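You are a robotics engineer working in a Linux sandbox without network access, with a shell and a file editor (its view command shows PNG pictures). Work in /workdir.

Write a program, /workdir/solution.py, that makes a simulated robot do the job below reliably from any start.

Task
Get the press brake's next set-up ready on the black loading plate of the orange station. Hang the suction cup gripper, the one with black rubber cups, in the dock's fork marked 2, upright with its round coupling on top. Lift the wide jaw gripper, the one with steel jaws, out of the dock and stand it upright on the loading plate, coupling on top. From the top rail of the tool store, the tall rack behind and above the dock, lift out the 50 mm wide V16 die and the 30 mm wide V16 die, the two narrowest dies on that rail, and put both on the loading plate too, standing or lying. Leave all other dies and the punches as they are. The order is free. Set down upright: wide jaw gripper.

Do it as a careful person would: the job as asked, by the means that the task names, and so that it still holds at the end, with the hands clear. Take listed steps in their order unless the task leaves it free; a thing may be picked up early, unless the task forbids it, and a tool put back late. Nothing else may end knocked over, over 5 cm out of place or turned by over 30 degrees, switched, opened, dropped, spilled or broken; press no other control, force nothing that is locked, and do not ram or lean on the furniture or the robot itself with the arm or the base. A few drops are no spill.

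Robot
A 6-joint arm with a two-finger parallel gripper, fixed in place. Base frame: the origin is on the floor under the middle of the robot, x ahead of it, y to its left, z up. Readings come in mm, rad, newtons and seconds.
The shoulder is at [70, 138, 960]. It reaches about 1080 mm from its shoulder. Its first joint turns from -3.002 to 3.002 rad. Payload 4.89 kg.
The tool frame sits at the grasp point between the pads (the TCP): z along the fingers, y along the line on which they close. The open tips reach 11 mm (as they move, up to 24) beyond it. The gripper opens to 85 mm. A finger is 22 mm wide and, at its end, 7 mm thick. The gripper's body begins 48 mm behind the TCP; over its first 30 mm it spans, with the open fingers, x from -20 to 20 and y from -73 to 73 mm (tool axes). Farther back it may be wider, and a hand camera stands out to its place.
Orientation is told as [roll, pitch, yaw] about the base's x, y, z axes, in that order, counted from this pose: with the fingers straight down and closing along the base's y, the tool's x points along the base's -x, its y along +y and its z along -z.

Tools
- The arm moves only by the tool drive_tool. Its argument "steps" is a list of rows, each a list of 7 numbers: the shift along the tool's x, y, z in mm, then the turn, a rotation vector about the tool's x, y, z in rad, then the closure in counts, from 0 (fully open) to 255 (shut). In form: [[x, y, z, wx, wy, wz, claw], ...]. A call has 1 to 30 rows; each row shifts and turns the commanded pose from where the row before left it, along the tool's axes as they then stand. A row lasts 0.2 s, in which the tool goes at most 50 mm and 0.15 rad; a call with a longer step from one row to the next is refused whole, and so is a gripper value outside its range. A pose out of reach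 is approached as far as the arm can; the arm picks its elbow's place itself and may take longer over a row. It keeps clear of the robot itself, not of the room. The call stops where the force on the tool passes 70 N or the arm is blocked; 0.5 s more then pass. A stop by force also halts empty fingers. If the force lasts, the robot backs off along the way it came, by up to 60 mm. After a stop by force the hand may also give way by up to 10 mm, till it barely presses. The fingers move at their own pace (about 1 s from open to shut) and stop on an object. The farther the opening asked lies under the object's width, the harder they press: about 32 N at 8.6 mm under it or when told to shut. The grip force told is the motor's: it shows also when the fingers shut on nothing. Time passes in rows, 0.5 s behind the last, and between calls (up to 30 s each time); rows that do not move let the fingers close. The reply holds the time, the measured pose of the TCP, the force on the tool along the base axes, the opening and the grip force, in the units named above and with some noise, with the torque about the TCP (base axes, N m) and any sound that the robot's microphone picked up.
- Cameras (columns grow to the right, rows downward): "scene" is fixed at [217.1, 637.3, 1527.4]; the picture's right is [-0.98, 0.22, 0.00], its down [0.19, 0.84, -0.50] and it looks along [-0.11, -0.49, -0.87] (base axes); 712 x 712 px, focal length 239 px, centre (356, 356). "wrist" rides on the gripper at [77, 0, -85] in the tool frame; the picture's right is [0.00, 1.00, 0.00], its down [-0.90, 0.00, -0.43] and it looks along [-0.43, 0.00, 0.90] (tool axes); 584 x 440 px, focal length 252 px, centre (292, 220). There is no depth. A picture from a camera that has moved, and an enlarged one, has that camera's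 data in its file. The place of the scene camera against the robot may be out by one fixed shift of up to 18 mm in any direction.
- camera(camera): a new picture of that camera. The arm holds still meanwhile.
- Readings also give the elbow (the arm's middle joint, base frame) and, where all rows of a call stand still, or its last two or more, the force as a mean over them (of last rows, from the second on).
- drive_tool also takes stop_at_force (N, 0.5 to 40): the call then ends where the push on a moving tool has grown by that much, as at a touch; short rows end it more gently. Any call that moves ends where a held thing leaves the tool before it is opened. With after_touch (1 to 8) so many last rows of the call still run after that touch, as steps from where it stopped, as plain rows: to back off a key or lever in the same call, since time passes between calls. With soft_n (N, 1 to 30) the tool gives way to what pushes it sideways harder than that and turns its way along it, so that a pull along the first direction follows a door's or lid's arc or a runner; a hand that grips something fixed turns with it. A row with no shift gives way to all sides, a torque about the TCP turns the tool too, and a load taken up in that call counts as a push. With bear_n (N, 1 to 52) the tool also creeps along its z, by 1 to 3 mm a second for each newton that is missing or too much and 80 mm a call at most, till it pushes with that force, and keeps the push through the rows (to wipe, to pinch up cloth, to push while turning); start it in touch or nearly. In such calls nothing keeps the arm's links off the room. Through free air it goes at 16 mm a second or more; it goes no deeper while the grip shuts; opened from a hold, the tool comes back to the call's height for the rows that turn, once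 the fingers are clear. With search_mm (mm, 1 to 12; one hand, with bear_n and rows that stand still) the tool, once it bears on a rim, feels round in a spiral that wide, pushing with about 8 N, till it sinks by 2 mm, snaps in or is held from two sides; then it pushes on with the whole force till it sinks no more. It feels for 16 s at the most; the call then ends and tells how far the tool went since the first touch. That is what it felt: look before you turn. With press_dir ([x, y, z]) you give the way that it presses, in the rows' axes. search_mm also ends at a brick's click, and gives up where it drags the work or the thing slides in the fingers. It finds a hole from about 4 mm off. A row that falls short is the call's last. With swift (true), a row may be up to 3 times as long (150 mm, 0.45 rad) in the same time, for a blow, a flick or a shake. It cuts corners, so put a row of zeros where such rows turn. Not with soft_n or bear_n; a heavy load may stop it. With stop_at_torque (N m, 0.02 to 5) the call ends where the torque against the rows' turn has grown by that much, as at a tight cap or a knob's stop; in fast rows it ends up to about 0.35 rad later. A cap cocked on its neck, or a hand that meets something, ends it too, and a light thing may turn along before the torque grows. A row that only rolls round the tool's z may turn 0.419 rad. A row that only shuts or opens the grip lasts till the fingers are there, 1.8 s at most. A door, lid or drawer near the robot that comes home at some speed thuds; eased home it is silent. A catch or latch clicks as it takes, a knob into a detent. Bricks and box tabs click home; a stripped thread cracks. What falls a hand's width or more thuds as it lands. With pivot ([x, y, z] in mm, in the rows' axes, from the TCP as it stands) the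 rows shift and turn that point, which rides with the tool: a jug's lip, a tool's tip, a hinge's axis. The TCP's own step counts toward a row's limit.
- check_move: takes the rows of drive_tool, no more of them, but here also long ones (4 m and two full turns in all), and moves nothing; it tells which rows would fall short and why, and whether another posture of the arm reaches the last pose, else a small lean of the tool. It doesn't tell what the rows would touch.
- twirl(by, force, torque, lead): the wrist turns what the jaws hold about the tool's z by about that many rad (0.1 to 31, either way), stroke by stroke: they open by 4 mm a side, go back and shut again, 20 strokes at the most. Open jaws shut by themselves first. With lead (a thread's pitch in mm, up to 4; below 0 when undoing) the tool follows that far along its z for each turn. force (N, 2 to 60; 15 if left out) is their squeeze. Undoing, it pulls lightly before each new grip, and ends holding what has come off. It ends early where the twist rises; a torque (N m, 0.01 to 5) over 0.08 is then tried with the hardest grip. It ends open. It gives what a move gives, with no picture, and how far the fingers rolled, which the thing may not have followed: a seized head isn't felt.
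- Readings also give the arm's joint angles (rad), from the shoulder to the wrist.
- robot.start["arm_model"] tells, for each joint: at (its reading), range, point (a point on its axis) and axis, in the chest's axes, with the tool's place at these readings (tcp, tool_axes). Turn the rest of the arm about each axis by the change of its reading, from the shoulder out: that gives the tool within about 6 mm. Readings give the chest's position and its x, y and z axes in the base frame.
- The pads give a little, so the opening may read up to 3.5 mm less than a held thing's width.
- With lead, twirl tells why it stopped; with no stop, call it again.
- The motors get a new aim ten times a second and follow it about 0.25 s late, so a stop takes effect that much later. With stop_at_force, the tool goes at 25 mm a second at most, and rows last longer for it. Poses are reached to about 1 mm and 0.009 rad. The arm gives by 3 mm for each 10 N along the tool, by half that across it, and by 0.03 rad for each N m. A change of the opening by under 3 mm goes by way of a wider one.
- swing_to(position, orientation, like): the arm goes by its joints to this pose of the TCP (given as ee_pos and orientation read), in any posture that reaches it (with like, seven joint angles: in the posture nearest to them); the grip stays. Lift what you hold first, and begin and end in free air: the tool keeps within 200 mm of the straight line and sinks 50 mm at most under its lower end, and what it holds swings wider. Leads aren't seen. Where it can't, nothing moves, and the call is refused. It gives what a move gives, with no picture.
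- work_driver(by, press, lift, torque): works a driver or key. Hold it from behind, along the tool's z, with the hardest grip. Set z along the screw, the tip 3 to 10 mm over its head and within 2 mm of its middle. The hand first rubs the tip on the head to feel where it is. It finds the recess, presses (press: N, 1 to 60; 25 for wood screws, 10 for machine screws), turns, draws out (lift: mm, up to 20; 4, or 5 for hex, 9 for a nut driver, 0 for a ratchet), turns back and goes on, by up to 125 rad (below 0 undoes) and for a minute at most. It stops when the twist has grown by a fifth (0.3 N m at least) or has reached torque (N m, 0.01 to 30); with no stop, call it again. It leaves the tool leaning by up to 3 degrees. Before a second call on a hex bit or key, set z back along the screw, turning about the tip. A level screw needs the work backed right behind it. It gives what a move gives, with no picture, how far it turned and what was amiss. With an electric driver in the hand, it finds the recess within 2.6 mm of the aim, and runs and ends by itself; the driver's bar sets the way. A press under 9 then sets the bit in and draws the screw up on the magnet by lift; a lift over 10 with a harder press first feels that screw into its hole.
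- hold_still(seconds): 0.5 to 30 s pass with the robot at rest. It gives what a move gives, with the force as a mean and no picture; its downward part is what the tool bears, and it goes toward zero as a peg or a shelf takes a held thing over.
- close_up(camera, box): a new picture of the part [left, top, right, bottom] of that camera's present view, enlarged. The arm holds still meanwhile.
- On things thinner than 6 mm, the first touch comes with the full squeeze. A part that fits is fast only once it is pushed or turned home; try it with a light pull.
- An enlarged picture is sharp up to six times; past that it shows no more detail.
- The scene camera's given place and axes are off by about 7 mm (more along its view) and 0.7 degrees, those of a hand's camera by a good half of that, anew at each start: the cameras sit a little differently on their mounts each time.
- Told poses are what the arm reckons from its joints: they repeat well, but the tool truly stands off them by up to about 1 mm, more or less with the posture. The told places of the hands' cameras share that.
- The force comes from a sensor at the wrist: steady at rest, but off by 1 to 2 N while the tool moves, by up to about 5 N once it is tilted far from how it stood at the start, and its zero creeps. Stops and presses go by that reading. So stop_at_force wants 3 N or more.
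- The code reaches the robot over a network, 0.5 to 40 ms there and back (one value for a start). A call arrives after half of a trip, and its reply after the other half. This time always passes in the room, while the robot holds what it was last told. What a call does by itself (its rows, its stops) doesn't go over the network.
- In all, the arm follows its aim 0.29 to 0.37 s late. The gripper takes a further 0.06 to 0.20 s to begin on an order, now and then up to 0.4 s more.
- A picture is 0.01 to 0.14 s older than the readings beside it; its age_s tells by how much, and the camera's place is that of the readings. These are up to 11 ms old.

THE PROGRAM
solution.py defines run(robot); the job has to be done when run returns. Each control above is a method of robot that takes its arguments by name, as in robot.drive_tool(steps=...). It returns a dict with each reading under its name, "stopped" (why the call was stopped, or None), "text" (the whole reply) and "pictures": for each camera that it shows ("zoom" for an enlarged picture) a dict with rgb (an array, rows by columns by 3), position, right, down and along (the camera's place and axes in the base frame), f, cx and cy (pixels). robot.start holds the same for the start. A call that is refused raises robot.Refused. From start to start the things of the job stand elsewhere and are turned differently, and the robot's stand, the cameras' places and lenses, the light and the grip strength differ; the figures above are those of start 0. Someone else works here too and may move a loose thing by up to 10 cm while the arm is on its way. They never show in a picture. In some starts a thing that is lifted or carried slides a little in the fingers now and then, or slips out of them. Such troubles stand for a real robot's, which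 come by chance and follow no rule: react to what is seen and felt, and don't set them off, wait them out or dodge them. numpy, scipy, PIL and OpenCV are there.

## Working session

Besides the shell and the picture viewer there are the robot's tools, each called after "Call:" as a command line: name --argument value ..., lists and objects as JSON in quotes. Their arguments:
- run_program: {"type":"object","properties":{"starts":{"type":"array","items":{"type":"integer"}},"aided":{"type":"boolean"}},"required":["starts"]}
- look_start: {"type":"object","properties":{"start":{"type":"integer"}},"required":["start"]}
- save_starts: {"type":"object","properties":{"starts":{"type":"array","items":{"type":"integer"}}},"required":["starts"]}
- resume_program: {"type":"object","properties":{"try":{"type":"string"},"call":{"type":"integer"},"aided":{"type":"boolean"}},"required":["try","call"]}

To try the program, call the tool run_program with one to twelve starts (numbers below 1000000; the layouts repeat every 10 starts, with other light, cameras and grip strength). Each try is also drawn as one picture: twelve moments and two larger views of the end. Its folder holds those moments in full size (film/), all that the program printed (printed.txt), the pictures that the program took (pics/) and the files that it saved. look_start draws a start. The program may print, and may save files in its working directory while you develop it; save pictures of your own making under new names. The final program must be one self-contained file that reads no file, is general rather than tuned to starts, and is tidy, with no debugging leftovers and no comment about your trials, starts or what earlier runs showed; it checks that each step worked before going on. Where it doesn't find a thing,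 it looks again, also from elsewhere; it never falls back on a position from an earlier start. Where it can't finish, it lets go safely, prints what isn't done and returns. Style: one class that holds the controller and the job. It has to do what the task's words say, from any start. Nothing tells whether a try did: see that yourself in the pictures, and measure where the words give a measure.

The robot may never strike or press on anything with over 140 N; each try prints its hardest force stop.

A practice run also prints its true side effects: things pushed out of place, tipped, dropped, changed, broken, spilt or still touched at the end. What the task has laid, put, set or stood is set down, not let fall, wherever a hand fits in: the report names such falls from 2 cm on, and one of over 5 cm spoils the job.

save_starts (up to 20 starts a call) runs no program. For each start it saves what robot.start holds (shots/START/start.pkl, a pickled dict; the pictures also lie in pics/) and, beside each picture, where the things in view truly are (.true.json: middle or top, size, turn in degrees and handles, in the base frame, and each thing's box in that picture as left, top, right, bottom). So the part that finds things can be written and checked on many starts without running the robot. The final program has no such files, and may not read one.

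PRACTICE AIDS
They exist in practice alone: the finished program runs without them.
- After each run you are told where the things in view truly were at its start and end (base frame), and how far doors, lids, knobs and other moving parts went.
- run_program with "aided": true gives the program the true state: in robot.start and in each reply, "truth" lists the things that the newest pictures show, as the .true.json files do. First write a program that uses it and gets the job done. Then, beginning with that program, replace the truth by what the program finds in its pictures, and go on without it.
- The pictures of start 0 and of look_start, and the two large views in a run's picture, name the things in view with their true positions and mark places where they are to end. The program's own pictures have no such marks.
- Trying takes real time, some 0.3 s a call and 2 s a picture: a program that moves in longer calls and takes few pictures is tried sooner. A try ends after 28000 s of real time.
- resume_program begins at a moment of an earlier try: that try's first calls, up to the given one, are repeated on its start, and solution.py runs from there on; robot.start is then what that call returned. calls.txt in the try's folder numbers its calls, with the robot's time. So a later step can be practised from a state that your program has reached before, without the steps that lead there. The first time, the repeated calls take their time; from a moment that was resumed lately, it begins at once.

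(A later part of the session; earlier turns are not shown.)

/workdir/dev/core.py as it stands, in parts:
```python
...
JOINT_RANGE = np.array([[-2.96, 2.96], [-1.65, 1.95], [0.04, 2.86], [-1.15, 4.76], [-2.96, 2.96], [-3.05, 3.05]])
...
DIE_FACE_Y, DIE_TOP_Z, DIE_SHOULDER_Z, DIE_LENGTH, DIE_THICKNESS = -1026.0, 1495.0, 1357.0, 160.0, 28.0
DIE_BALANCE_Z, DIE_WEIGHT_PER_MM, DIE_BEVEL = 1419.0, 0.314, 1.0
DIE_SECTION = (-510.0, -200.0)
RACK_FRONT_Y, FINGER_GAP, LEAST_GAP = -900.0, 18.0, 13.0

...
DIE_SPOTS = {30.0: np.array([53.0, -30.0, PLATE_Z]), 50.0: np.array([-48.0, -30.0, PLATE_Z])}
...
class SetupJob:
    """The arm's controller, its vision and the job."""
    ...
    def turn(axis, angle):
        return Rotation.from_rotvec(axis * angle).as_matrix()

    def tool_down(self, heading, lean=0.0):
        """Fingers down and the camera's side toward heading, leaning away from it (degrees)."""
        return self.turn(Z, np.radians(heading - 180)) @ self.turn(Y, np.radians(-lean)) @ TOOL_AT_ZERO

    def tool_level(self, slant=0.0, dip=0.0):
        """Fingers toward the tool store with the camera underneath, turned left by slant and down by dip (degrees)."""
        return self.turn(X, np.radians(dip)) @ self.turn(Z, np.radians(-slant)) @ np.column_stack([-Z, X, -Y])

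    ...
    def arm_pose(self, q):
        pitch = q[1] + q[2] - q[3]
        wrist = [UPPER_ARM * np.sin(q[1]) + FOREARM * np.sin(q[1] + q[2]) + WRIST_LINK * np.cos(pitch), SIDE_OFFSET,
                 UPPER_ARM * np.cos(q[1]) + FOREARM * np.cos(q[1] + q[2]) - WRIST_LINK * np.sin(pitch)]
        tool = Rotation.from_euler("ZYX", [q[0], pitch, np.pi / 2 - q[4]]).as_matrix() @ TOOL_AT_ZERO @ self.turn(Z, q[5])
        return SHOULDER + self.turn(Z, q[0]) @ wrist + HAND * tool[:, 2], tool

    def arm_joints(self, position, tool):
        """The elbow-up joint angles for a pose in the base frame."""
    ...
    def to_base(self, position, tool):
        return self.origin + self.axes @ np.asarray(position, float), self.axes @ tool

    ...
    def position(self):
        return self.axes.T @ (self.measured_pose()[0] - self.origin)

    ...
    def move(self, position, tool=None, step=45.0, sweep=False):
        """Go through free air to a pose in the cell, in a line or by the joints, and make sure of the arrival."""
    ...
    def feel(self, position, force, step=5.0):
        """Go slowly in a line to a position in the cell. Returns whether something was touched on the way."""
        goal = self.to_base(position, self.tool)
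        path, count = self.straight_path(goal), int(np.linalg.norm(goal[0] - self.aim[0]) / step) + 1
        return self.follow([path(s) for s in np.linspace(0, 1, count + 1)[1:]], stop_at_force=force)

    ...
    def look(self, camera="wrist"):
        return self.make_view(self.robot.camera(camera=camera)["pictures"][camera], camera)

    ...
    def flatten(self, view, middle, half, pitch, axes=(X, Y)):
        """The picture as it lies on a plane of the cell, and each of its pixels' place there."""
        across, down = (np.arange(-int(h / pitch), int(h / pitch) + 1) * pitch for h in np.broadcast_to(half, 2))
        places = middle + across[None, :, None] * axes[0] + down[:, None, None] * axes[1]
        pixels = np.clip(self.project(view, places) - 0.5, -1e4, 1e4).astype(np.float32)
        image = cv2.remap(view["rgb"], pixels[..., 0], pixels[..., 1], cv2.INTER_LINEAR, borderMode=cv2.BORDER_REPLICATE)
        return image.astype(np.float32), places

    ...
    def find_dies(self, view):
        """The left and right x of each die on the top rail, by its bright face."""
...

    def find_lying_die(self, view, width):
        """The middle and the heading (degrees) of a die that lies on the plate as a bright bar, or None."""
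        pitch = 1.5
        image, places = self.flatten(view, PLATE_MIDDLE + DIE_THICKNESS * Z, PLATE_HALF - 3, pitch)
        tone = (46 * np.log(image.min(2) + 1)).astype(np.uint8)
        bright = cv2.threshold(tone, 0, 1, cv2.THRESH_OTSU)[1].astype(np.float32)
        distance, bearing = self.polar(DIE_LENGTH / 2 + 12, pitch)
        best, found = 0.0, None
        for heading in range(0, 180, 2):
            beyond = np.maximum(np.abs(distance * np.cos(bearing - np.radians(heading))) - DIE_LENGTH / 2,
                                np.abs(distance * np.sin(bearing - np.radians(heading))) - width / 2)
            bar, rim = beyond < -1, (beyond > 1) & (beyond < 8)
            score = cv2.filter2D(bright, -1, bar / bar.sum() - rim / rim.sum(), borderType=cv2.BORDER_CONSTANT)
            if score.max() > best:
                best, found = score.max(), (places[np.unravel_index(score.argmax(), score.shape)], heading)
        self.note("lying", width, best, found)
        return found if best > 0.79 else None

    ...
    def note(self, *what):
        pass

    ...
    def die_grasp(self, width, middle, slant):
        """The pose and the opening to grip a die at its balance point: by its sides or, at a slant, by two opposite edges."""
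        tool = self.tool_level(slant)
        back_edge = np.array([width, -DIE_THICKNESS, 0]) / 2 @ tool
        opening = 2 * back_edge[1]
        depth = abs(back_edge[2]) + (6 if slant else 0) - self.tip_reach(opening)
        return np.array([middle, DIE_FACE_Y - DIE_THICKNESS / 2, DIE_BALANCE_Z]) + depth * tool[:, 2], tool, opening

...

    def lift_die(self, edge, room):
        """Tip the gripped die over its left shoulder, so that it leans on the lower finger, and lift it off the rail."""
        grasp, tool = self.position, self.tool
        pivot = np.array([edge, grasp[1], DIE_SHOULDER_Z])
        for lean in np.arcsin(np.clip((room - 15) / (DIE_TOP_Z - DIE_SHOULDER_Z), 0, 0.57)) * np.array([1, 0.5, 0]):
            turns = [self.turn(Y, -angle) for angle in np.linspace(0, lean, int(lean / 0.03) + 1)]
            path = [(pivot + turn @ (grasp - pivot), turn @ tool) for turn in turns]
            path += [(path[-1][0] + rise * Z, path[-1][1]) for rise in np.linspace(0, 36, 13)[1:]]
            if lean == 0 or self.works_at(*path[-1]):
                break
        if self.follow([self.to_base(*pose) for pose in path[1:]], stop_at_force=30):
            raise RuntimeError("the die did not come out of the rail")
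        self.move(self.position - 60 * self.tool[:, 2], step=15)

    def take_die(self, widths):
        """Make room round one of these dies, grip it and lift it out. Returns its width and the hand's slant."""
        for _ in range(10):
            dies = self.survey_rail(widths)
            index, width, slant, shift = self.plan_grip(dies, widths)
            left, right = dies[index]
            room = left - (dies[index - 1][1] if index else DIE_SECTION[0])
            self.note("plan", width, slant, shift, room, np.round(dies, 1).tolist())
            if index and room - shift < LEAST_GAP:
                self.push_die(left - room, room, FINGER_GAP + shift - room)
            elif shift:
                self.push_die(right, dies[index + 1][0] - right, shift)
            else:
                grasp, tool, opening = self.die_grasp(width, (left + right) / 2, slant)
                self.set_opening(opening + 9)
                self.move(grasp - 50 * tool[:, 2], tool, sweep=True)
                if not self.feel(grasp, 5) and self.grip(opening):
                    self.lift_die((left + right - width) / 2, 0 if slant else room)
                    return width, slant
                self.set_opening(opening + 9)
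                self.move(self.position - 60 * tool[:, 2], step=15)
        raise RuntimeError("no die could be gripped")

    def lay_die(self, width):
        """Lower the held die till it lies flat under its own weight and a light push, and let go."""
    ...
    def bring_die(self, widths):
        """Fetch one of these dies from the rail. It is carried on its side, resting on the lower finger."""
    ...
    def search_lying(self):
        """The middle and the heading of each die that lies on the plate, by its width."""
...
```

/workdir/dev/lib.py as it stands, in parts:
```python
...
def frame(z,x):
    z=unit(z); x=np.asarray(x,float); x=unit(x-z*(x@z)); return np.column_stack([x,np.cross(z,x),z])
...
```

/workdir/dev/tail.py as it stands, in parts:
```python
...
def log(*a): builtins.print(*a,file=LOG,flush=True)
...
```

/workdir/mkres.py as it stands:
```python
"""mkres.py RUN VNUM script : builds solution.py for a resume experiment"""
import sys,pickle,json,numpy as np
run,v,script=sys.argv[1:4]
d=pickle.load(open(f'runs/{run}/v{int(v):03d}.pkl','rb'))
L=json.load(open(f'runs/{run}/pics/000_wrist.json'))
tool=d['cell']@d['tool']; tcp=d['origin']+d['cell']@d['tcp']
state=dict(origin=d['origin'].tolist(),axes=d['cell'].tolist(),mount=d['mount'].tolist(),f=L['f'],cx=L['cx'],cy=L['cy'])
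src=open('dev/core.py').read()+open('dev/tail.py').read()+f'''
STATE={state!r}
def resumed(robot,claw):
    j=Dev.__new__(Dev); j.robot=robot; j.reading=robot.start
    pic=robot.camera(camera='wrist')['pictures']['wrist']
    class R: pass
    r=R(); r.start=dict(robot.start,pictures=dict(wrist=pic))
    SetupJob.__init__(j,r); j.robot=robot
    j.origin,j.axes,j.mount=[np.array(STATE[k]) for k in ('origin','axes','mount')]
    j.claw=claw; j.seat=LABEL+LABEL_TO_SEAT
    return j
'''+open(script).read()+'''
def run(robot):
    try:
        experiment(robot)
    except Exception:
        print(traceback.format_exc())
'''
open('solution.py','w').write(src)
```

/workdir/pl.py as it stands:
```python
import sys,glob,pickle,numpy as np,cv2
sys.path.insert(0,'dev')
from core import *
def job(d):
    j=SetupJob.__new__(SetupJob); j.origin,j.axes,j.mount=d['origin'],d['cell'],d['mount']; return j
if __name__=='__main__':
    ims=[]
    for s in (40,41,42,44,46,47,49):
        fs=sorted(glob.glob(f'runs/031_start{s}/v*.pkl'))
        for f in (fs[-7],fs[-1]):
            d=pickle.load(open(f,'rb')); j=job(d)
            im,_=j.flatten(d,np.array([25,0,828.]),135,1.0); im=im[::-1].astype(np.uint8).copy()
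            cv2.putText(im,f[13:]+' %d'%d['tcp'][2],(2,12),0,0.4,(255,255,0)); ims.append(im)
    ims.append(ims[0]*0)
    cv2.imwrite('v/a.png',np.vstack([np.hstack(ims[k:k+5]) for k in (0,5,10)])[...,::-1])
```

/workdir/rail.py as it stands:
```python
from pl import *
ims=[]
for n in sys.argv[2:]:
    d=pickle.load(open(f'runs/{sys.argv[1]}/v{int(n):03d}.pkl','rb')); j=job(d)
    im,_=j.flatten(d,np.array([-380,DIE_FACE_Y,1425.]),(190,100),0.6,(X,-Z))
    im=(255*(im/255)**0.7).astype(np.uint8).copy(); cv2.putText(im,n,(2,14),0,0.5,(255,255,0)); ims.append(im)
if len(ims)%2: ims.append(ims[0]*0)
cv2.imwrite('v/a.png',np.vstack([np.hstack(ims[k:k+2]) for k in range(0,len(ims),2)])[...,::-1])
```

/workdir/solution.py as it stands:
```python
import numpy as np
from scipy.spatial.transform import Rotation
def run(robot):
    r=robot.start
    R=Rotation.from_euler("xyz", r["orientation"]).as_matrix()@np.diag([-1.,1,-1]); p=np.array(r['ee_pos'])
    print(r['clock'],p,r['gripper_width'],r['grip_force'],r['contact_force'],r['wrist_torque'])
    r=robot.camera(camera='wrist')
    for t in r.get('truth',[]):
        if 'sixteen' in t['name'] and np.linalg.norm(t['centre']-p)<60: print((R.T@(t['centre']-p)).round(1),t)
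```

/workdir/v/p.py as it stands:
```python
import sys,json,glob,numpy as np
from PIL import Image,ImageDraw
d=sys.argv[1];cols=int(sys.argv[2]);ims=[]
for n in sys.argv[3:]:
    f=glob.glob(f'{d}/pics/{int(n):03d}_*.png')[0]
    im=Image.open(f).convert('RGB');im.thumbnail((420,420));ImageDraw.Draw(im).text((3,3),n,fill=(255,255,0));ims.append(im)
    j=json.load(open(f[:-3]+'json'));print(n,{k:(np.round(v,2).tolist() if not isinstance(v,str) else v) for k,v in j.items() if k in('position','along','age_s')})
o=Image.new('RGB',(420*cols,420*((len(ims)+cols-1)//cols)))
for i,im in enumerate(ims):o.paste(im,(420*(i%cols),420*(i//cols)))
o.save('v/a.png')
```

```bash
cd /workdir && python - <<'EOF'
import glob,re
for f in sorted(glob.glob('runs/0[3-6]*_start*/log.txt')):
    s=open(f).read()
    if 'survey_plate' not in s and 'calibrated' not in s: continue
    held=re.findall(r'held offset \[(.*?)\]',s)
    ly={}
    for w,sc,p,h in re.findall(r'lying (\d+)\.0 ([\d.]+) \(array\(\[(.*?)\]\), (\d+)\)',s):
        if float(sc)>0.79 and w not in ly: ly[w]=(p.replace(' ','').replace(',828.',''),h)
    print(f.split('/')[1],[h.split()[-1] for h in held],ly,'SLIP' if 'SLIP' in s else '', re.findall(r'die down \[.*? ([\d.]+) *\]',s))
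EOF
python v/p.py runs/064_start95 2 103 225 272 >/dev/null; python - <<'EOF'
from PIL import Image
im=Image.open('/workdir/runs/071_start95/film.png');print(im.size)
im.crop((0,600,1280,1000)).save('/workdir/v/b.png')
EOF
```

```text
031_start40 ['4.', '4.'] {}  ['0.65', '1.18']
031_start41 ['3.', '0.'] {}  ['4.14', '1.07']
031_start42 ['5.', '6.'] {}  ['2.04', '2.67']
031_start43 [] {}  []
031_start44 ['5.', '5.'] {}  ['1.08', '1.81']
031_start46 ['4.', '4.'] {}  ['0.82', '1.96']
031_start47 ['5.', '5.'] {}  ['0.28', '0.51']
031_start48 ['3.'] {}  ['3.66', '13.3']
031_start49 ['5.', '4.'] {}  ['2.65', '0.68']
036_start50 ['5.', '-2.'] {'30': ('53.5,-19.5', '90'), '50': ('-45.5,-30.', '90')}  ['834.09', '828.39']
036_start51 ['3.', '3.'] {'30': ('52.,-31.5', '90'), '50': ('-45.5,-28.5', '90')}  ['823.52', '822.62']
036_start55 ['4.'] {}  []
037_start55 ['1.', '4.'] {}  []
041_start52 ['1.', '0.'] {'30': ('52.,-33.', '90'), '50': ('-47.,-28.5', '90')}  ['828.04', '826.24']
041_start53 ['3.'] {'30': ('55.,-25.5', '90')}  ['831.39']
041_start54 ['2.', '-3.'] {'30': ('55.,-30.', '90'), '50': ('-47.,-28.5', '90')}  ['826.98', '831.38']
041_start56 ['3.', '5.'] {'30': ('52.,-27.', '90'), '50': ('-47.,-28.5', '90')}  ['824.94', '822.14']
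041_start57 ['5.', '-1.'] {'30': ('52.,-31.5', '90'), '50': ('-48.5,-18.', '90')}  ['839.26', '824.46']
041_start58 ['4.', '-4.'] {'30': ('53.5,-28.5', '90'), '50': ('-47.,-27.', '90')}  ['827.39', '827.49']
041_start59 ['-2.', '3.'] {'30': ('52.,-30.', '90'), '50': ('-47.,-27.', '90')}  ['825.64', '823.74']
041_start60 ['4.', '4.', '5.'] {'30': ('53.5,-31.5', '90'), '50': ('-47.,-28.5', '90')}  ['823.73', '822.13']
041_start61 ['4.', '4.'] {'30': ('55.,-31.5', '90'), '50': ('-45.5,-27.', '90')}  ['824.34', '821.14']
041_start65 ['1.', '-6.'] {'50': ('-53.,-30.', '90'), '30': ('50.5,-31.5', '90')}  ['835.53', '834.53']
046_start62 ['4.', '5.', '4.'] {'30': ('52.,-31.5', '90'), '50': ('-48.5,-28.5', '90')}  ['826.', '823.4']
046_start63 ['3.', '4.', '4.'] {'30': ('55.,-30.', '90'), '50': ('-45.5,-28.5', '90')}  ['827.94', '832.74']
046_start64 ['4.', '5.'] {'30': ('53.5,-31.5', '90'), '50': ('-45.5,-28.5', '90')}  ['824.62', '821.92']
046_start66 [] {}  []
046_start67 ['4.', '-5.'] {'30': ('52.,-30.', '90'), '50': ('-48.5,-21.', '90')}  ['833.46', '828.96']
046_start68 ['5.', '4.'] {'30': ('53.5,-30.', '90'), '50': ('-48.5,-27.', '90')}  ['824.78', '822.28']
046_start69 [] {} SLIP []
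046_start70 ['5.', '4.'] {'30': ('52.,-33.', '90'), '50': ('-48.5,-30.', '90')}  ['824.76', '822.86']
046_start71 ['4.', '3.'] {'30': ('55.,-31.5', '90'), '50': ('-45.5,-28.5', '90')}  ['824.52', '822.02']
046_start73 ['5.', '4.'] {'30': ('53.5,-31.5', '90'), '50': ('-47.,-27.', '90')}  ['824.63', '821.63']
046_start75 ['-1.', '-2.'] {'50': ('-54.5,-33.', '90'), '30': ('50.5,-31.5', '92')}  ['835.76', '835.46']
046_start85 ['3.', '4.'] {'50': ('-51.5,-30.', '90'), '30': ('50.5,-33.', '90')}  ['833.74', '835.24']
050_start0 [] {}  []
050_start1 [] {}  []
050_start2 [] {}  []
050_start3 [] {}  []
051_start11 [] {}  []
051_start4 [] {}  []
051_start5 [] {} SLIP []
051_start6 [] {}  []
051_start7 [] {}  []
052_start11 [] {}  []
052_start4 [] {}  []
052_start5 [] {}  []
052_start6 [] {} SLIP []
052_start7 [] {}  []
054_start11 [] {}  []
054_start3 [] {}  []
054_start4 [] {}  []
054_start5 [] {}  []
054_start66 [] {}  []
054_start7 [] {}  []
065_start93 ['1.', '0.'] {'30': ('55.,-30.', '90'), '50': ('-45.5,-28.5', '90')}  ['830.06', '832.16']
065_start95 ['1.', '4.'] {'50': ('-51.5,-27.', '90'), '30': ('50.5,-33.', '92')}  ['835.45', '835.95']
(1280, 1000)
```

View /workdir/v/a.png

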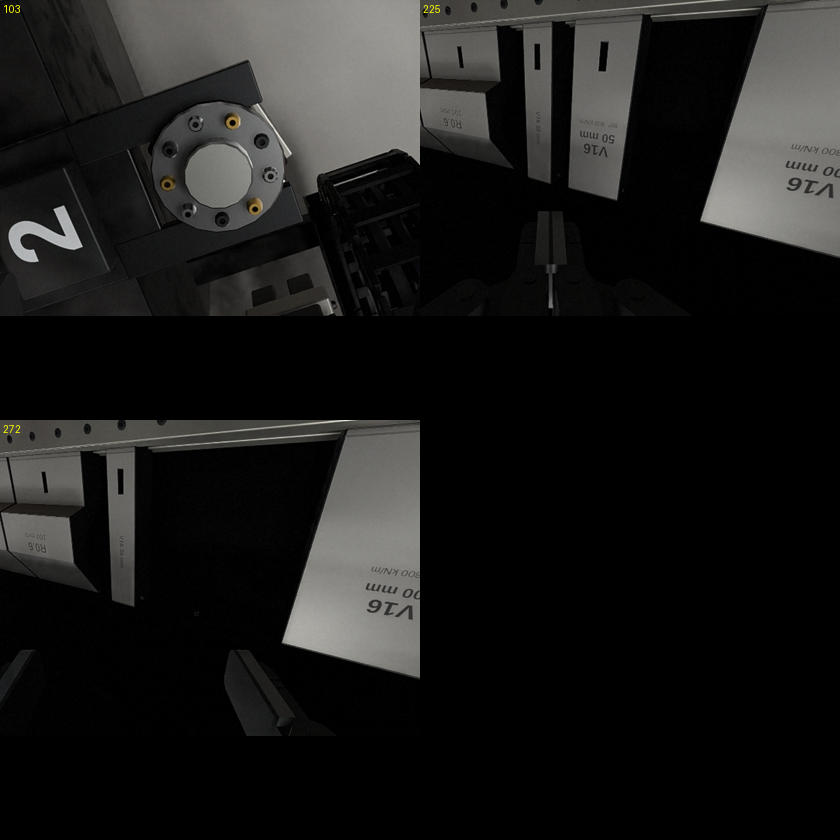

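```bash
cd /workdir && python - <<'EOF'
from PIL import Image
import numpy as np,glob
def g(f,p=0.45):
    a=np.array(Image.open(f).convert('RGB'))/255.
    return Image.fromarray((a**p*255).astype('uint8'))
o=Image.new('RGB',(1300,1160))
o.paste(g('runs/064_start95/pics/272_zoom.png',0.4),(0,0))
o.paste(g(sorted(glob.glob('runs/071_start95/pics/*wrist.png'))[-1],0.4),(600,0))
o.paste(g('runs/064_start93/pics/000_scene.png',0.5),(0,445))
o.paste(g(sorted(glob.glob('runs/072_start95/pics/*wrist.png'))[-1],0.4),(715,445))
o.save('v/a.png')
EOF
ls; ls dev; grep -n "back\b\|wall\|roof" dev/*.py rail.py | grep -v core | head -20
```

```text
ba.py
ba2.py
ba3.py
boxes.py
build.py
cal.py
cc.py
cellinfo.py
dev
fam.py
geo.py
ik4.py
lay.py
loc.py
mast.py
mkres.py
mont.py
pics
pl.py
rail.py
runs
shots
sim.py
solution.py
start0
t.py
v
core.py
core_v1.py
core_v2.py
core_v3.py
core_v4.py
core_v5.py
core_v6.py
e1.py
e2.py
e3.py
e4.py
e5.py
e6.py
e7.py
final_v6.py
lib.py
tail.py
x1.py
x2.py
x3.py
dev/final_v6.py:812:        """Whether the hand reaches a pose at the rail, and the way back from it, with something to spare."""
dev/final_v6.py:813:        return all(self.reaches(position - 5 * X - back * tool[:, 2], tool) for back in (0, 60))
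dev/final_v6.py:840:        """Push a die to the left by its right edge. A close neighbour is first rocked back a little, which bares that edge."""
dev/final_v6.py:978:        """Set what is held down on the plate beneath it, or else back where it came from, and open the fingers."""
dev/final_v6.py:979:        way_back = self.trail[::-1]
dev/final_v6.py:980:        if way_back and not self.over_plate():
dev/final_v6.py:981:            self.follow(way_back, stop_at_force=30)
dev/final_v6.py:984:        elif way_back and self.miss(way_back[-1]) > 15:
dev/tail.py:4:import pickle, traceback, time, builtins
dev/tail.py:34:        print(traceback.format_exc()[-600:]); print(job.reading['text'][:300])
dev/x2.py:40:        print(traceback.format_exc()[-600:])
```

View /workdir/v/a.png

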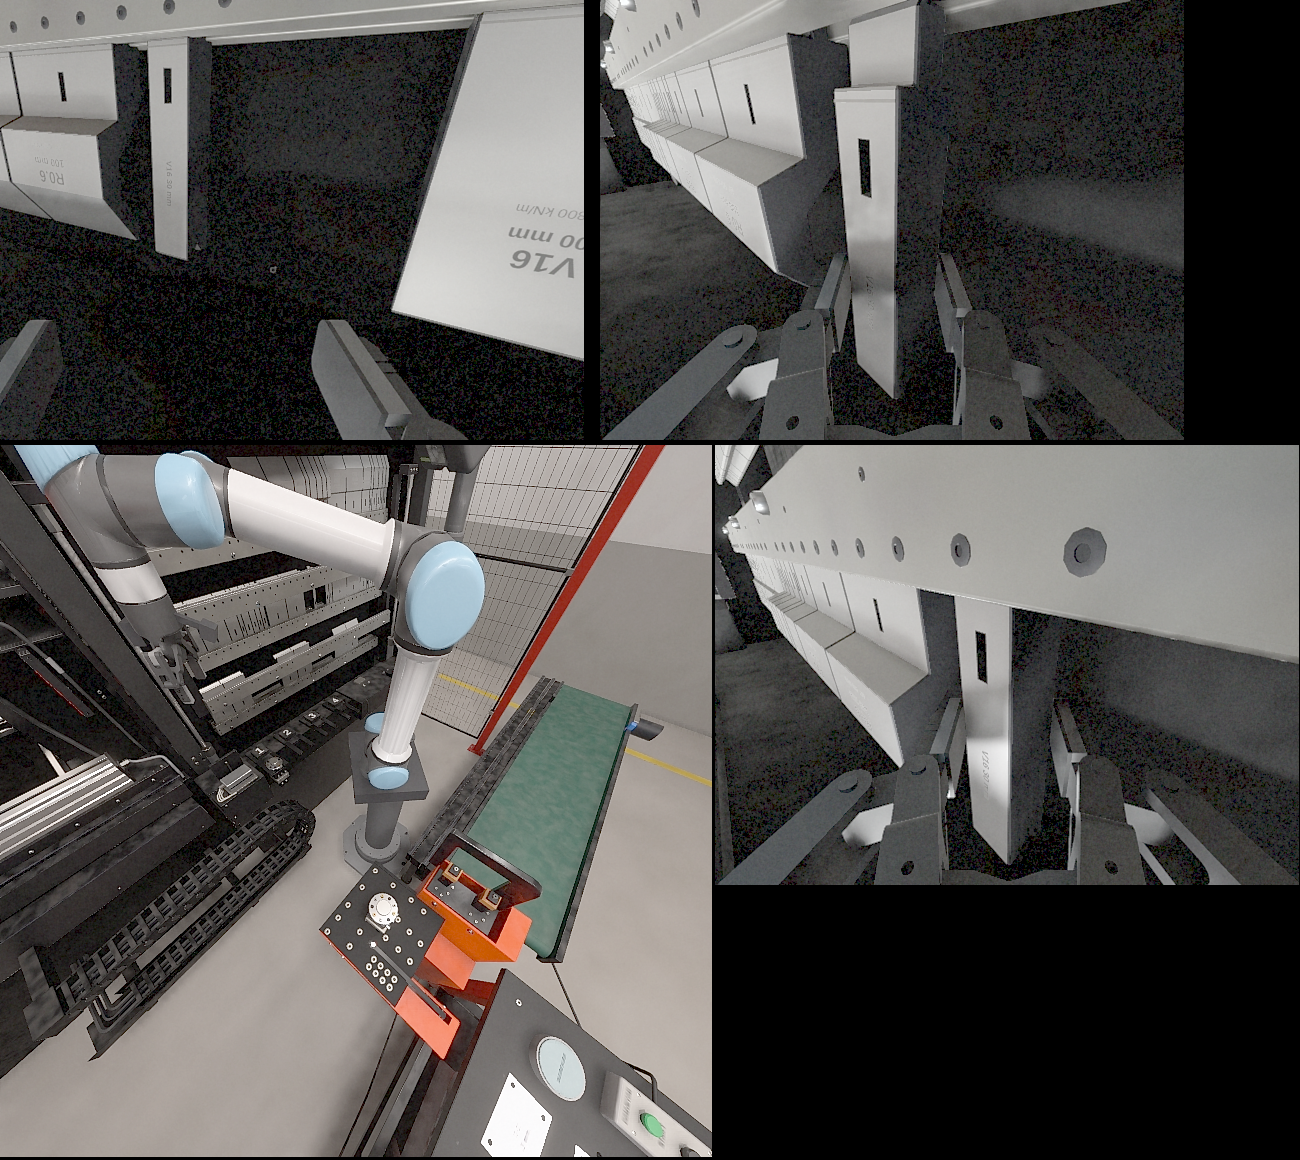

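```bash
cd /workdir && cat > dev/load.py <<'EOF'
import sys,pickle,glob,numpy as np
sys.path.insert(0,'/workdir/dev')
import core
from core import *
np.set_printoptions(suppress=True,linewidth=200,precision=2)
def load(f):
    d=pickle.load(open(f,'rb'))
    j=SetupJob.__new__(SetupJob); j.origin,j.axes,j.mount=d['origin'],d['cell'],d['mount']
    return j,d
EOF
python - <<'EOF'
from dev.load import *
from PIL import Image
ims=[]
for run in ['065_start93','065_start95','046_start62','046_start64','046_start70']:
    for f in sorted(glob.glob(f'runs/{run}/v*.pkl')):
        j,d=load(f)
        if d['tcp'][2]>1440:
            dies=j.find_dies(d)
            im,pl=j.flatten(d,np.array([-400,DIE_FACE_Y,1420.]),(110,85),0.5,(X,-Z))
            for l,r in dies[:-1]:
                m=(l+r)/2
                a,p=j.flatten(d,np.array([m,DIE_FACE_Y,1385.]),(8,22),0.25,(X,Z))
                g=a.mean(2); dark=g<0.5*np.median(g)
                lab,n=ndimage.label(dark)
                if n:
                    k=np.argmax(np.bincount(lab.ravel())[1:])+1; q=p[lab==k]
                    print(run,round(r-l),'x',(q[:,0].min()-m).round(1),(q[:,0].max()-m).round(1),'z',q[:,2].min(),q[:,2].max())
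            ims.append(Image.fromarray(((im/255)**0.6*255).astype('uint8')));break
o=Image.new('RGB',(441*3,341*2))
for i,im in enumerate(ims):o.paste(im,(441*(i%3),341*(i//3)))
o.save('v/a.png')
EOF
```

```text
065_start93 30 x -2.8 2.5 z 1369.25 1388.25
065_start93 50 x -2.8 2.5 z 1369.0 1388.0
065_start93 100 x -2.8 2.5 z 1369.0 1387.75
065_start95 30 x -3.0 2.8 z 1370.25 1389.75
065_start95 50 x -2.8 3.0 z 1370.25 1389.5
046_start62 30 x -2.8 2.2 z 1370.5 1389.0
046_start62 50 x -2.8 2.2 z 1370.25 1389.0
046_start62 100 x -2.8 2.2 z 1370.25 1388.75
046_start64 30 x -2.8 2.8 z 1370.5 1389.5
046_start64 50 x -2.8 2.8 z 1370.5 1389.5
046_start64 100 x -2.5 3.0 z 1370.5 1389.5
046_start70 30 x -2.8 2.8 z 1370.0 1389.0
046_start70 50 x -2.8 2.8 z 1369.75 1389.0
046_start70 100 x -2.5 2.8 z 1370.0 1389.0
```

View /workdir/v/a.png

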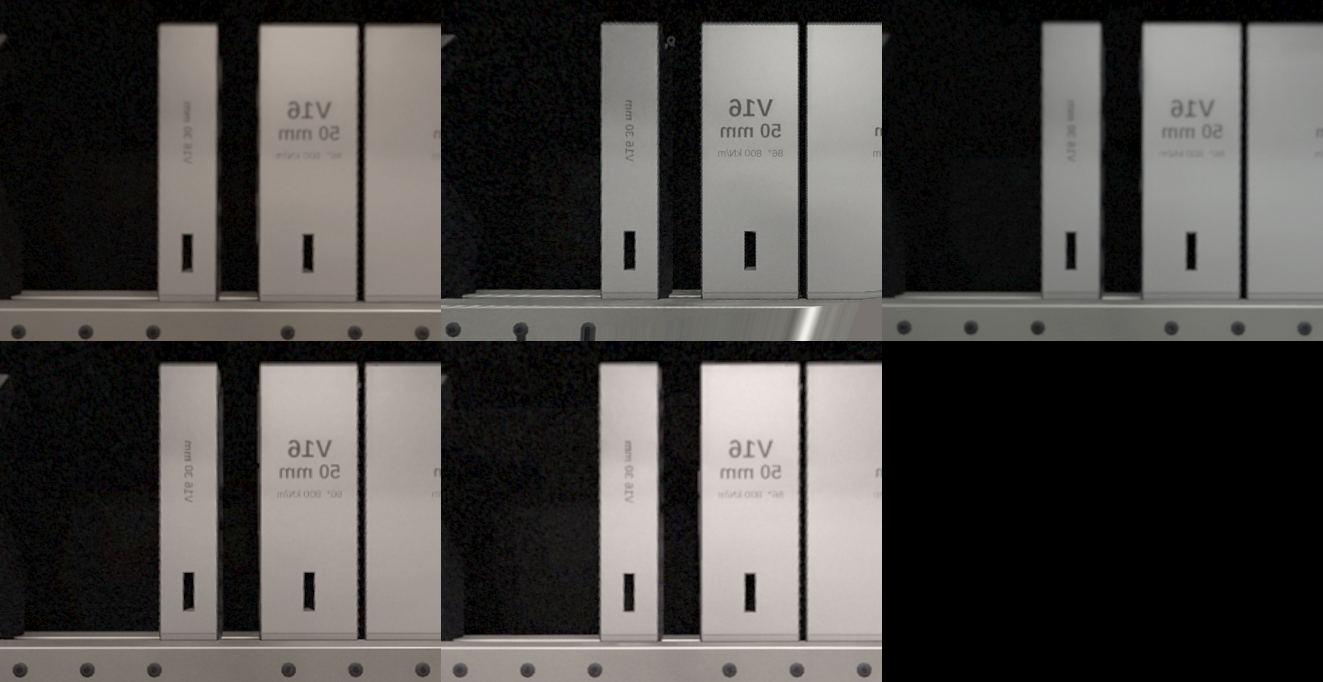

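```bash
cd /workdir && python - <<'EOF'
import glob,re,numpy as np
for f in sorted(glob.glob('runs/0[346][16]_start*/log.txt')+glob.glob('runs/065*/log.txt')):
    s=open(f).read()
    g=[float(x) for x in re.findall(r'set_opening/grip .* w [\d.]+ ([\d.]+)',s)]
    if g: print(f.split('/')[1],round(np.median(g)),re.findall(r'plan (\S+ \S+ \S+ \S+)',s)[-3:],end=' | \n')
EOF
sed -n '/def arm_joints/,/return q/p' dev/core.py; grep -n "arm_joints" dev/core.py
```

```text
036_start50 20 ['30.0 0.0 0.0 79.0', '50.0 0.0 19.5 129.25', '50.0 0.0 0.0 110.12'] | 
036_start51 38 ['30.0 0.0 0.0 78.25', '50.0 0.0 19.12 128.62', '50.0 0.0 0.0 107.88'] | 
036_start55 40 [] | 
041_start52 33 ['30.0 0.0 0.0 79.12', '50.0 0.0 19.25 129.5', '50.0 0.0 0.0 109.12'] | 
041_start53 44 ['30.0 0.0 0.0 78.88', '50.0 0.0 18.88 129.25', '50.0 0.0 0.0 107.75'] | 
041_start54 44 ['30.0 0.0 0.0 78.75', '50.0 0.0 19.12 129.5', '50.0 0.0 0.0 110.0'] | 
041_start56 35 ['30.0 0.0 0.0 78.5', '50.0 0.0 19.5 128.75', '50.0 0.0 0.0 108.5'] | 
041_start57 32 ['30.0 0.0 0.0 79.25', '50.0 0.0 19.5 129.25', '50.0 0.0 0.0 108.75'] | 
041_start58 39 ['30.0 0.0 0.0 78.5', '50.0 0.0 19.12 129.12', '50.0 0.0 0.0 108.0'] | 
041_start59 41 ['30.0 0.0 0.0 79.0', '50.0 0.0 19.0 129.38', '50.0 0.0 0.0 108.88'] | 
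041_start60 24 ['30.0 0.0 0.0 78.25', '50.0 0.0 19.25 128.25', '50.0 0.0 0.0 108.88'] | 
041_start61 31 ['30.0 0.0 0.0 78.25', '50.0 0.0 19.12 129.0', '50.0 0.0 0.0 109.38'] | 
041_start65 41 ['50.0 29.25 23.62 41.0', '50.0 29.25 0.0 16.62', '30.0 43.03 0.0 23.5'] | 
046_start62 32 ['30.0 0.0 0.0 79.25', '50.0 0.0 19.88 129.38', '50.0 0.0 0.0 109.38'] | 
046_start63 31 ['30.0 0.0 0.0 78.25', '50.0 0.0 19.38 128.62', '50.0 0.0 0.0 108.5'] | 
046_start64 29 ['30.0 0.0 0.0 79.0', '50.0 0.0 19.5 129.5', '50.0 0.0 0.0 110.25'] | 
046_start67 41 ['30.0 0.0 0.0 79.12', '50.0 0.0 19.25 129.62', '50.0 0.0 0.0 108.25'] | 
046_start68 28 ['30.0 0.0 0.0 79.12', '50.0 0.0 19.38 129.12', '50.0 0.0 0.0 108.0'] | 
046_start69 34 [] | 
046_start70 41 ['30.0 0.0 0.0 78.62', '50.0 0.0 19.5 129.25', '50.0 0.0 0.0 110.25'] | 
046_start71 22 ['30.0 0.0 0.0 78.62', '50.0 0.0 19.0 128.75', '50.0 0.0 0.0 108.0'] | 
046_start73 21 ['30.0 0.0 0.0 77.5', '50.0 0.0 19.0 128.38', '50.0 0.0 0.0 107.62'] | 
046_start75 29 ['50.0 29.25 25.37 41.25', '50.0 29.25 0.0 15.62', '30.0 43.03 0.0 24.25'] | 
046_start85 34 ['50.0 29.25 23.37 39.75', '50.0 29.25 0.0 15.5', '30.0 43.03 0.0 24.0'] | 
061_start11 37 [] | 
065_start93 32 ['30.0 0.0 0.0 78.38', '50.0 0.0 19.75 128.88', '50.0 0.0 0.0 109.12'] | 
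065_start95 26 ['50.0 29.25 23.62 41.88', '50.0 29.25 0.0 19.88', '30.0 43.03 0.0 23.0'] | 
    def arm_joints(self, position, tool):
        """The elbow-up joint angles for a pose in the base frame."""
        wrist = position - HAND * tool[:, 2] - SHOULDER
        reach = np.sqrt(max(wrist[0] ** 2 + wrist[1] ** 2 - SIDE_OFFSET ** 2, 0.0))
        pan = np.arctan2(wrist[1], wrist[0]) - np.arctan2(SIDE_OFFSET, reach)
        pitch, side, roll = Rotation.from_matrix(self.turn(Z, -pan) @ tool @ TOOL_AT_ZERO).as_euler("YXZ")
        out, up = reach - WRIST_LINK * np.cos(pitch), wrist[2] + WRIST_LINK * np.sin(pitch)
        bend = (out ** 2 + up ** 2 - UPPER_ARM ** 2 - FOREARM ** 2) / (2 * UPPER_ARM * FOREARM)
        elbow = np.arccos(np.clip(bend, -1, 1))
        lift = np.arctan2(out, up) - np.arctan2(FOREARM * np.sin(elbow), UPPER_ARM + FOREARM * np.cos(elbow))
        q = np.array([pan, lift, elbow, (lift + elbow - pitch + 1.3) % (2 * np.pi) - 1.3, np.pi / 2 - side, -roll])
        if reach == 0 or (q < JOINT_RANGE[:, 0]).any() or (q > JOINT_RANGE[:, 1]).any():
            raise RuntimeError("a pose is out of the arm's reach")
        return q
109:    def arm_joints(self, position, tool):
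181:        first, last = self.arm_joints(*self.aim), self.arm_joints(*goal)
515:        joints = self.arm_joints(*self.aim)
```

```bash
cd /workdir && python - <<'EOF'
s=open('dev/core.py').read()
def rep(a,b,n=1):
    global s
    assert s.count(a)==n,(a,s.count(a))
    s=s.replace(a,b)
rep('''        q = np.array([pan, lift, elbow, (lift + elbow - pitch + 1.3) % (2 * np.pi) - 1.3, np.pi / 2 - side, -roll])
        if reach == 0 or (q < JOINT_RANGE[:, 0]).any() or (q > JOINT_RANGE[:, 1]).any():
            raise RuntimeError("a pose is out of the arm's reach")
        return q
''','''        return np.array([pan, lift, elbow, (lift + elbow - pitch + 1.3) % (2 * np.pi) - 1.3, np.pi / 2 - side, -roll])
''')
rep('''        """The elbow-up joint angles for a pose in the base frame."""''','''        """The elbow-up joint angles that come nearest to a pose in the base frame."""''')
rep('''        first, last = self.arm_joints(*self.aim), self.arm_joints(*goal)
''','''        first, last = self.arm_joints(*self.aim), self.arm_joints(*goal)
        if np.linalg.norm(self.arm_pose(np.clip(last, *JOINT_RANGE.T))[0] - goal[0]) > 1e-3 or abs(last[5]) > JOINT_RANGE[5, 1]:
            raise RuntimeError("a pose is out of the arm's reach")
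''')
open('dev/core.py','w').write(s)
EOF
python - <<'EOF'
from dev.load import *
j,d=load('runs/065_start95/v025.pkl')
for w,m,sl in((30,-472.5,43.03),(50,-413.5,29.25)):
    p,t,o=j.die_grasp(w,m,sl)
    for dz in (0,36,45,55,65,80):
        for deeper in (0,8):
            g=j.to_base(p+dz*Z+deeper*t[:,2],t); q=j.arm_joints(*g); print(w,dz,deeper,q.round(2),np.linalg.norm(j.arm_pose(q)[0]-g[0]).round(6))
    cam=p+t@[77,0,-85]; print('cam',cam)
p,t,o=j.die_grasp(50,-413.5,0); print(p,p+t@[77,0,-85])
EOF
```

```text
30 0 0 [-2.    0.73  0.74  3.04  2.68 -0.  ] 0.0
30 0 8 [-2.01  0.74  0.72  3.03  2.67 -0.  ] 0.0
30 36 0 [-2.    0.75  0.61  2.93  2.68 -0.  ] 0.0
30 36 8 [-2.01  0.76  0.59  2.92  2.67 -0.  ] 0.0
30 45 0 [-2.    0.76  0.57  2.9   2.68 -0.  ] 0.0
30 45 8 [-2.01  0.77  0.55  2.89  2.67 -0.  ] 0.0
30 55 0 [-2.    0.77  0.52  2.86  2.68 -0.  ] 0.0
30 55 8 [-2.01  0.78  0.5   2.85  2.67 -0.  ] 0.0
30 65 0 [-2.    0.79  0.47  2.82  2.68 -0.  ] 0.0
30 65 8 [-2.01  0.8   0.45  2.81  2.67 -0.  ] 0.0
30 80 0 [-2.    0.82  0.37  2.76  2.68 -0.  ] 0.0
30 80 8 [-2.01  0.83  0.35  2.75  2.67 -0.  ] 0.0
cam [-403.54 -966.13 1342.  ]
50 0 0 [-1.97  0.65  0.87  3.09  2.47 -0.  ] 0.0
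50 0 8 [-1.98  0.66  0.85  3.08  2.46 -0.  ] 0.0
50 36 0 [-1.97  0.66  0.76  2.99  2.47 -0.  ] 0.0
50 36 8 [-1.98  0.67  0.74  2.98  2.46 -0.  ] 0.0
50 45 0 [-1.97  0.66  0.73  2.97  2.47 -0.  ] 0.0
50 45 8 [-1.98  0.68  0.71  2.96  2.46 -0.  ] 0.0
50 55 0 [-1.97  0.67  0.69  2.93  2.47 -0.  ] 0.0
50 55 8 [-1.98  0.68  0.67  2.93  2.46 -0.  ] 0.0
50 65 0 [-1.97  0.68  0.65  2.9   2.47 -0.  ] 0.0
50 65 8 [-1.98  0.69  0.63  2.89  2.46 -0.  ] 0.0
50 80 0 [-1.97  0.69  0.59  2.85  2.47 -0.  ] 0.0
50 80 8 [-1.98  0.71  0.56  2.84  2.46 -0.  ] 0.0
cam [-365.58 -954.43 1342.  ]
[ -413.5  -1033.41  1419.  ] [-413.5  -948.41 1342.  ]
```

```bash
cd /workdir && python - <<'EOF'
s=open('dev/core.py').read()
def rep(a,b,n=1):
    global s
    assert s.count(a)==n,(a,s.count(a))
    s=s.replace(a,b)
rep('''        if np.linalg.norm(self.arm_pose(np.clip(last, *JOINT_RANGE.T))[0] - goal[0]) > 1e-3 or abs(last[5]) > JOINT_RANGE[5, 1]:
''','''        if (last != np.clip(last, *JOINT_RANGE.T)).any() or np.linalg.norm(self.arm_pose(last)[0] - goal[0]) > 0.01:
''')
rep('''DIE_BALANCE_Z, DIE_WEIGHT_PER_MM, DIE_BEVEL = 1419.0, 0.314, 1.0
''','''DIE_BALANCE_Z, DIE_WEIGHT_PER_MM, DIE_BEVEL = 1419.0, 0.314, 1.0
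DIE_MARK_Z, DIE_MARK_SIZE = 1379.5, (5.5, 19.0)  # the dark oblong hole in a die's face
''')
rep('''    def find_lying_die(self, view, width):
''','''    def find_die_mark(self, view, middle, axes):
        """The place of the dark hole in a die's face near middle, or None."""
        pitch = 0.5
        image, places = self.flatten(view, middle, (14, 55), pitch, axes)
        mark = np.pad(np.zeros([int(side / pitch) for side in DIE_MARK_SIZE[::-1]], np.float32), 9, constant_values=1)
        _, score, _, corner = cv2.minMaxLoc(cv2.matchTemplate(np.log(image.mean(2) + 12), mark, cv2.TM_CCOEFF_NORMED))
        self.note("mark", score, (places[corner[1] + mark.shape[0] // 2, corner[0] + mark.shape[1] // 2] - middle) @ np.transpose(axes))
        return places[corner[1] + mark.shape[0] // 2, corner[0] + mark.shape[1] // 2] if score > 0.7 else None

    def find_lying_die(self, view, width):
''')
rep('''    def lift_die(self, edge, room):
        """Tip the gripped die over its left shoulder, so that it leans on the lower finger, and lift it off the rail."""
        grasp, tool = self.position, self.tool
        pivot = np.array([edge, grasp[1], DIE_SHOULDER_Z])
''','''    def clear_rail(self, mark, turn):
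        """Make sure that the lifted die's mark stands at this place; if the die has slid in the fingers, lift it further."""
        for _ in range(4):
            seen = self.find_die_mark(self.look(), mark, (turn @ X, turn @ Z))
            lack = 6.0 if seen is None else mark[2] - seen[2]
            if lack < 3:
                return
            if self.feel(self.position + lack * Z, 30):
                break
        raise RuntimeError("the die was not seen clear of the rail")

    def lift_die(self, middle, width, room):
        """Tip the gripped die over its left shoulder, so that it leans on the lower finger, and lift it off the rail."""
        grasp, tool = self.position, self.tool
        pivot = np.array([middle - width / 2, grasp[1], DIE_SHOULDER_Z])
''')
rep('''            raise RuntimeError("the die did not come out of the rail")
''','''            raise RuntimeError("the die did not come out of the rail")
        self.clear_rail(path[-1][0] + turns[-1] @ ([middle, DIE_FACE_Y, DIE_MARK_Z] - grasp), turns[-1])
''')
rep('''self.lift_die((left + right - width) / 2, 0 if slant else room)''','''self.lift_die((left + right) / 2, width, 0 if slant else room)''')
open('dev/core.py','w').write(s)
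EOF
cat > dev/x4.py <<'EOF'
def experiment(robot):
    j=resumed(robot,255)
    j.trail=[j.aim]
    j.aim=j.to_base(j.position,j.tool_level(43.03))
    j.clear_rail(np.array([-472.5,DIE_FACE_Y,DIE_MARK_Z+36]),np.eye(3)); held(j)
    j.move(j.position - 60 * j.tool[:, 2], step=15); held(j)
    self=j; width,slant=30.0,43.03
    spot, on_side = DIE_SPOTS[width], self.turn(Y, -np.pi / 2) @ self.tool_level()
    self.move([-290, -840, 1430], on_side); held(j)
    self.move([-250, -680, 1300], self.turn(X, np.pi / 4) @ on_side, sweep=True); held(j)
    self.move([120, -110, 1100], self.turn(Y, -np.pi / 4) @ self.tool_down(90), sweep=True); held(j)
    self.move(spot + 200 * Z, self.turn(Y, np.radians(slant / 2)) @ self.tool_down(90), step=15, sweep=True); held(j)
    self.move(spot + 110 * Z, step=15); held(j)
    self.lay_die(width)
    print(j.search_lying())
EOF
python mkres.py 065_start95 25 dev/x4.py
```

```text
(no output)
```

Call:
resume_program --try "064_start95" --call 244 --aided true

```text
start 95: the program ran to its end; ended at 415 s after 21 calls; force stops 0; side effects: none; picture: runs/073_start95/film.png
truly, at the start (base frame, mm): suction cup gripper middle [766.0, -258.0, 867.0], turned 123.0 degrees; second gripper fork top [8.0, -549.0, 668.0], turned 135.0 degrees; wide jaw gripper middle [115.0, -655.0, 735.0], turned 135.0 degrees; black loading plate top [714.0, -276.0, 800.0], turned 135.0 degrees; thickness feeler arm middle [854.0, -266.0, 808.0], turned to -0.0 degrees (shut 0.0, open 40.0)
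truly, at the end (base frame, mm): suction cup gripper middle [8.0, -549.0, 735.0], turned 60.0 degrees; second gripper fork top [8.0, -549.0, 668.0], turned 135.0 degrees; wide jaw gripper middle [115.0, -655.0, 735.0], turned 135.0 degrees; black loading plate top [714.0, -276.0, 800.0], turned 135.0 degrees; vee-sixteen die middle [657.0, -255.0, 814.0], turned 134.0 degrees; vee-sixteen die middle [706.0, -278.0, 814.0], turned -47.0 degrees; thickness feeler arm middle [854.0, -266.0, 808.0], turned to -0.0 degrees (shut 0.0, open 40.0)
truly, parts that move: thickness feeler arm turns from 0 (shut) to 40 (open) degrees: -0 at the start, -0 to -0 on the way, -0 at the end; tool lift slides from 0 (shut) to 420 (open) mm: -0 at the start, -0 to -0 on the way, -0 at the end
   HELD vee-sixteen die [30.0, 28.0, 160.0] in tool [18.5 -0.1 16.4] yaw 136.0 tilt 0 {'foot_top_z': [1370.0, 1531.0]}
   HELD vee-sixteen die [30.0, 28.0, 160.0] in tool [19.3 -0.1 16.3] yaw 136.0 tilt 0 {'foot_top_z': [1371.0, 1532.0]}
   HELD vee-sixteen die [30.0, 28.0, 160.0] in tool [18.7 -0.4 16. ] yaw -135.0 tilt 90 {'foot_top_z': [1409.0, 1450.0]}
   HELD vee-sixteen die [30.0, 28.0, 160.0] in tool [18.9  0.1 16.6] yaw 58.0 tilt 90 {'foot_top_z': [1273.0, 1304.0]}
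   HELD vee-sixteen die [30.0, 28.0, 160.0] in tool [18.3  0.3 16.8] yaw 150.0 tilt 90 {'foot_top_z': [1072.0, 1103.0]}
   HELD vee-sixteen die [30.0, 28.0, 160.0] in tool [18.3 -0.2 18.6] yaw 139.0 tilt 85 {'foot_top_z': [956.0, 1007.0]}
   HELD vee-sixteen die [30.0, 28.0, 160.0] in tool [18.4  0.6 18.8] yaw 139.0 tilt 85 {'foot_top_z': [865.0, 917.0]}
slip at [ 53. -30. 882.]
Traceback (most recent call last):
  File "solution.py", line 1146, in run
    experiment(robot)
    ~~~~~~~~~~^^^^^^^
  File "solution.py", line 1141, in experiment
    self.lay_die(width)
    ~~~~~~~~~~~~^^^^^^^
  File "solution.py", line 940, in lay_die
    self.feel([*self.position[:2], PLATE_Z + 10], DIE_WEIGHT_PER_MM * width + 4, step=2)
    ~~~~~~~~~^^^^^^^^^^^^^^^^^^^^^^^^^^^^^^^^^^^^^^^^^^^^^^^^^^^^^^^^^^^^^^^^^^^^^^^^^^^
  File "solution.py", line 218, in feel
    return self.follow([path(s) for s in np.linspace(0, 1, count + 1)[1:]], stop_at_force=force)
           ~~~~~~~~~~~^^^^^^^^^^^^^^^^^^^^^^^^^^^^^^^^^^^^^^^^^^^^^^^^^^^^^^^^^^^^^^^^^^^^^^^^^^
  File "solution.py", line 1096, in follow
    try: st = super().follow(poses, **o)
              ~~~~~~~~~~~~~~^^^^^^^^^^^^
  File "solution.py", line 157, in follow
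    raise RuntimeError("the held thing slipped out of the fingers")
RuntimeError: the held thing slipped out of the fingers
```

```bash
cd /workdir && grep -n "go_to_rack_hub\|plan\|pic " runs/046_start73/log.txt | sed -n 14,40p | cut -c1-150; grep -n " 1[0-9][0-9]\.[0-9] s drive" runs/046_start73/calls.txt | head -60 | awk '{printf "%s:%s ",$1,$2}'
```

```text
59:  pic 14 wrist 838
74:  pic 15 wrist 845
78:  pic 16 wrist 413
82:  pic 17 wrist 336
86: 137.5 move/go_to_rack_hub                        [-250.2 -658.9 1249.4] e [-0.2  1.1 -0.6] F [ 0.1 -0.1 -0.3] T [ 0.02  0.02 -0.01] w 76.3 0.1  
88:  pic 18 wrist 337
90:    plan 30.0 0.0 0.0 77.5
111:  pic 19 wrist 415
115:  pic 20 wrist 338
118: 224.4 move/go_to_rack_hub                        [-253.4 -658.7 1248.5] e [-3.4  1.3 -1.5] F [ 0.3  0.1 -0.3] T [-0.    0.06 -0.01] w 84.7 0.1  
119: 225.7 rest/move/go_to_rack_hub                   [-253.3 -658.8 1248.4] e [-3.3  1.2 -1.6] F [ 0.1  0.  -0.1] T [ 0.02  0.02 -0.01] w 84.7 0.1  
120: 227.4 move/go_to_rack_hub                        [-249.9 -659.9 1250.5] e [0.1 0.1 0.5] F [ 0.1  0.1 -0.3] T [-0.03  0.01  0.  ] w 84.7 0.0  
122:  pic 21 wrist 337
124:    plan 50.0 0.0 19.0 128.38
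138:  pic 22 wrist 336
140:    plan 50.0 0.0 0.0 107.62
163:  pic 23 wrist 415
168:  pic 24 wrist 310
171:  pic 25 wrist 312
174:  pic 26 wrist 338
179:  pic 27 wrist 605
184:  pic 28 wrist 826
199:  pic 29 wrist 826
212:  pic 30 wrist 585
224:  pic 31 wrist 309
229:  pic 32 wrist 851
235:  pic 33 wrist 414
65:65:100.5 66:66:102.2 67:67:103.4 68:68:105.5 69:69:106.4 70:70:108.6 71:71:109.7 72:72:111.3 73:73:113.2 74:74:115.6 76:76:117.7 78:78:119.6 80:80:125.7 83:83:129.6 85:85:131.7 86:86:137.5 88:88:141.6 92:92:143.5 93:93:145.6 94:94:148.4 95:95:150.1 98:98:156.2 99:99:158.7 100:100:163.1 101:101:167.0 102:102:173.8 103:103:177.2 104:104:178.5 105:105:180.1 106:106:185.2 107:107:187.8 108:108:194.5 109:109:198.5 
```

```bash
cd /workdir && cat > dev/x5.py <<'EOF'
def experiment(robot):
    global DIE_BALANCE_Z
    DIE_BALANCE_Z+=18
    j=resumed(robot,0)
    lay=j.lay_die
    def lay2(w):
        held(j); j.move([*j.position[:2],850],step=5); robot.hold_still(seconds=3); held(j); lay(w)
    j.lay_die=lay2
    j.bring_die([30.0]); j.bring_die([50.0])
    print(j.search_lying())
EOF
python mkres.py 046_start73 18 dev/x5.py
```

```text
(no output)
```

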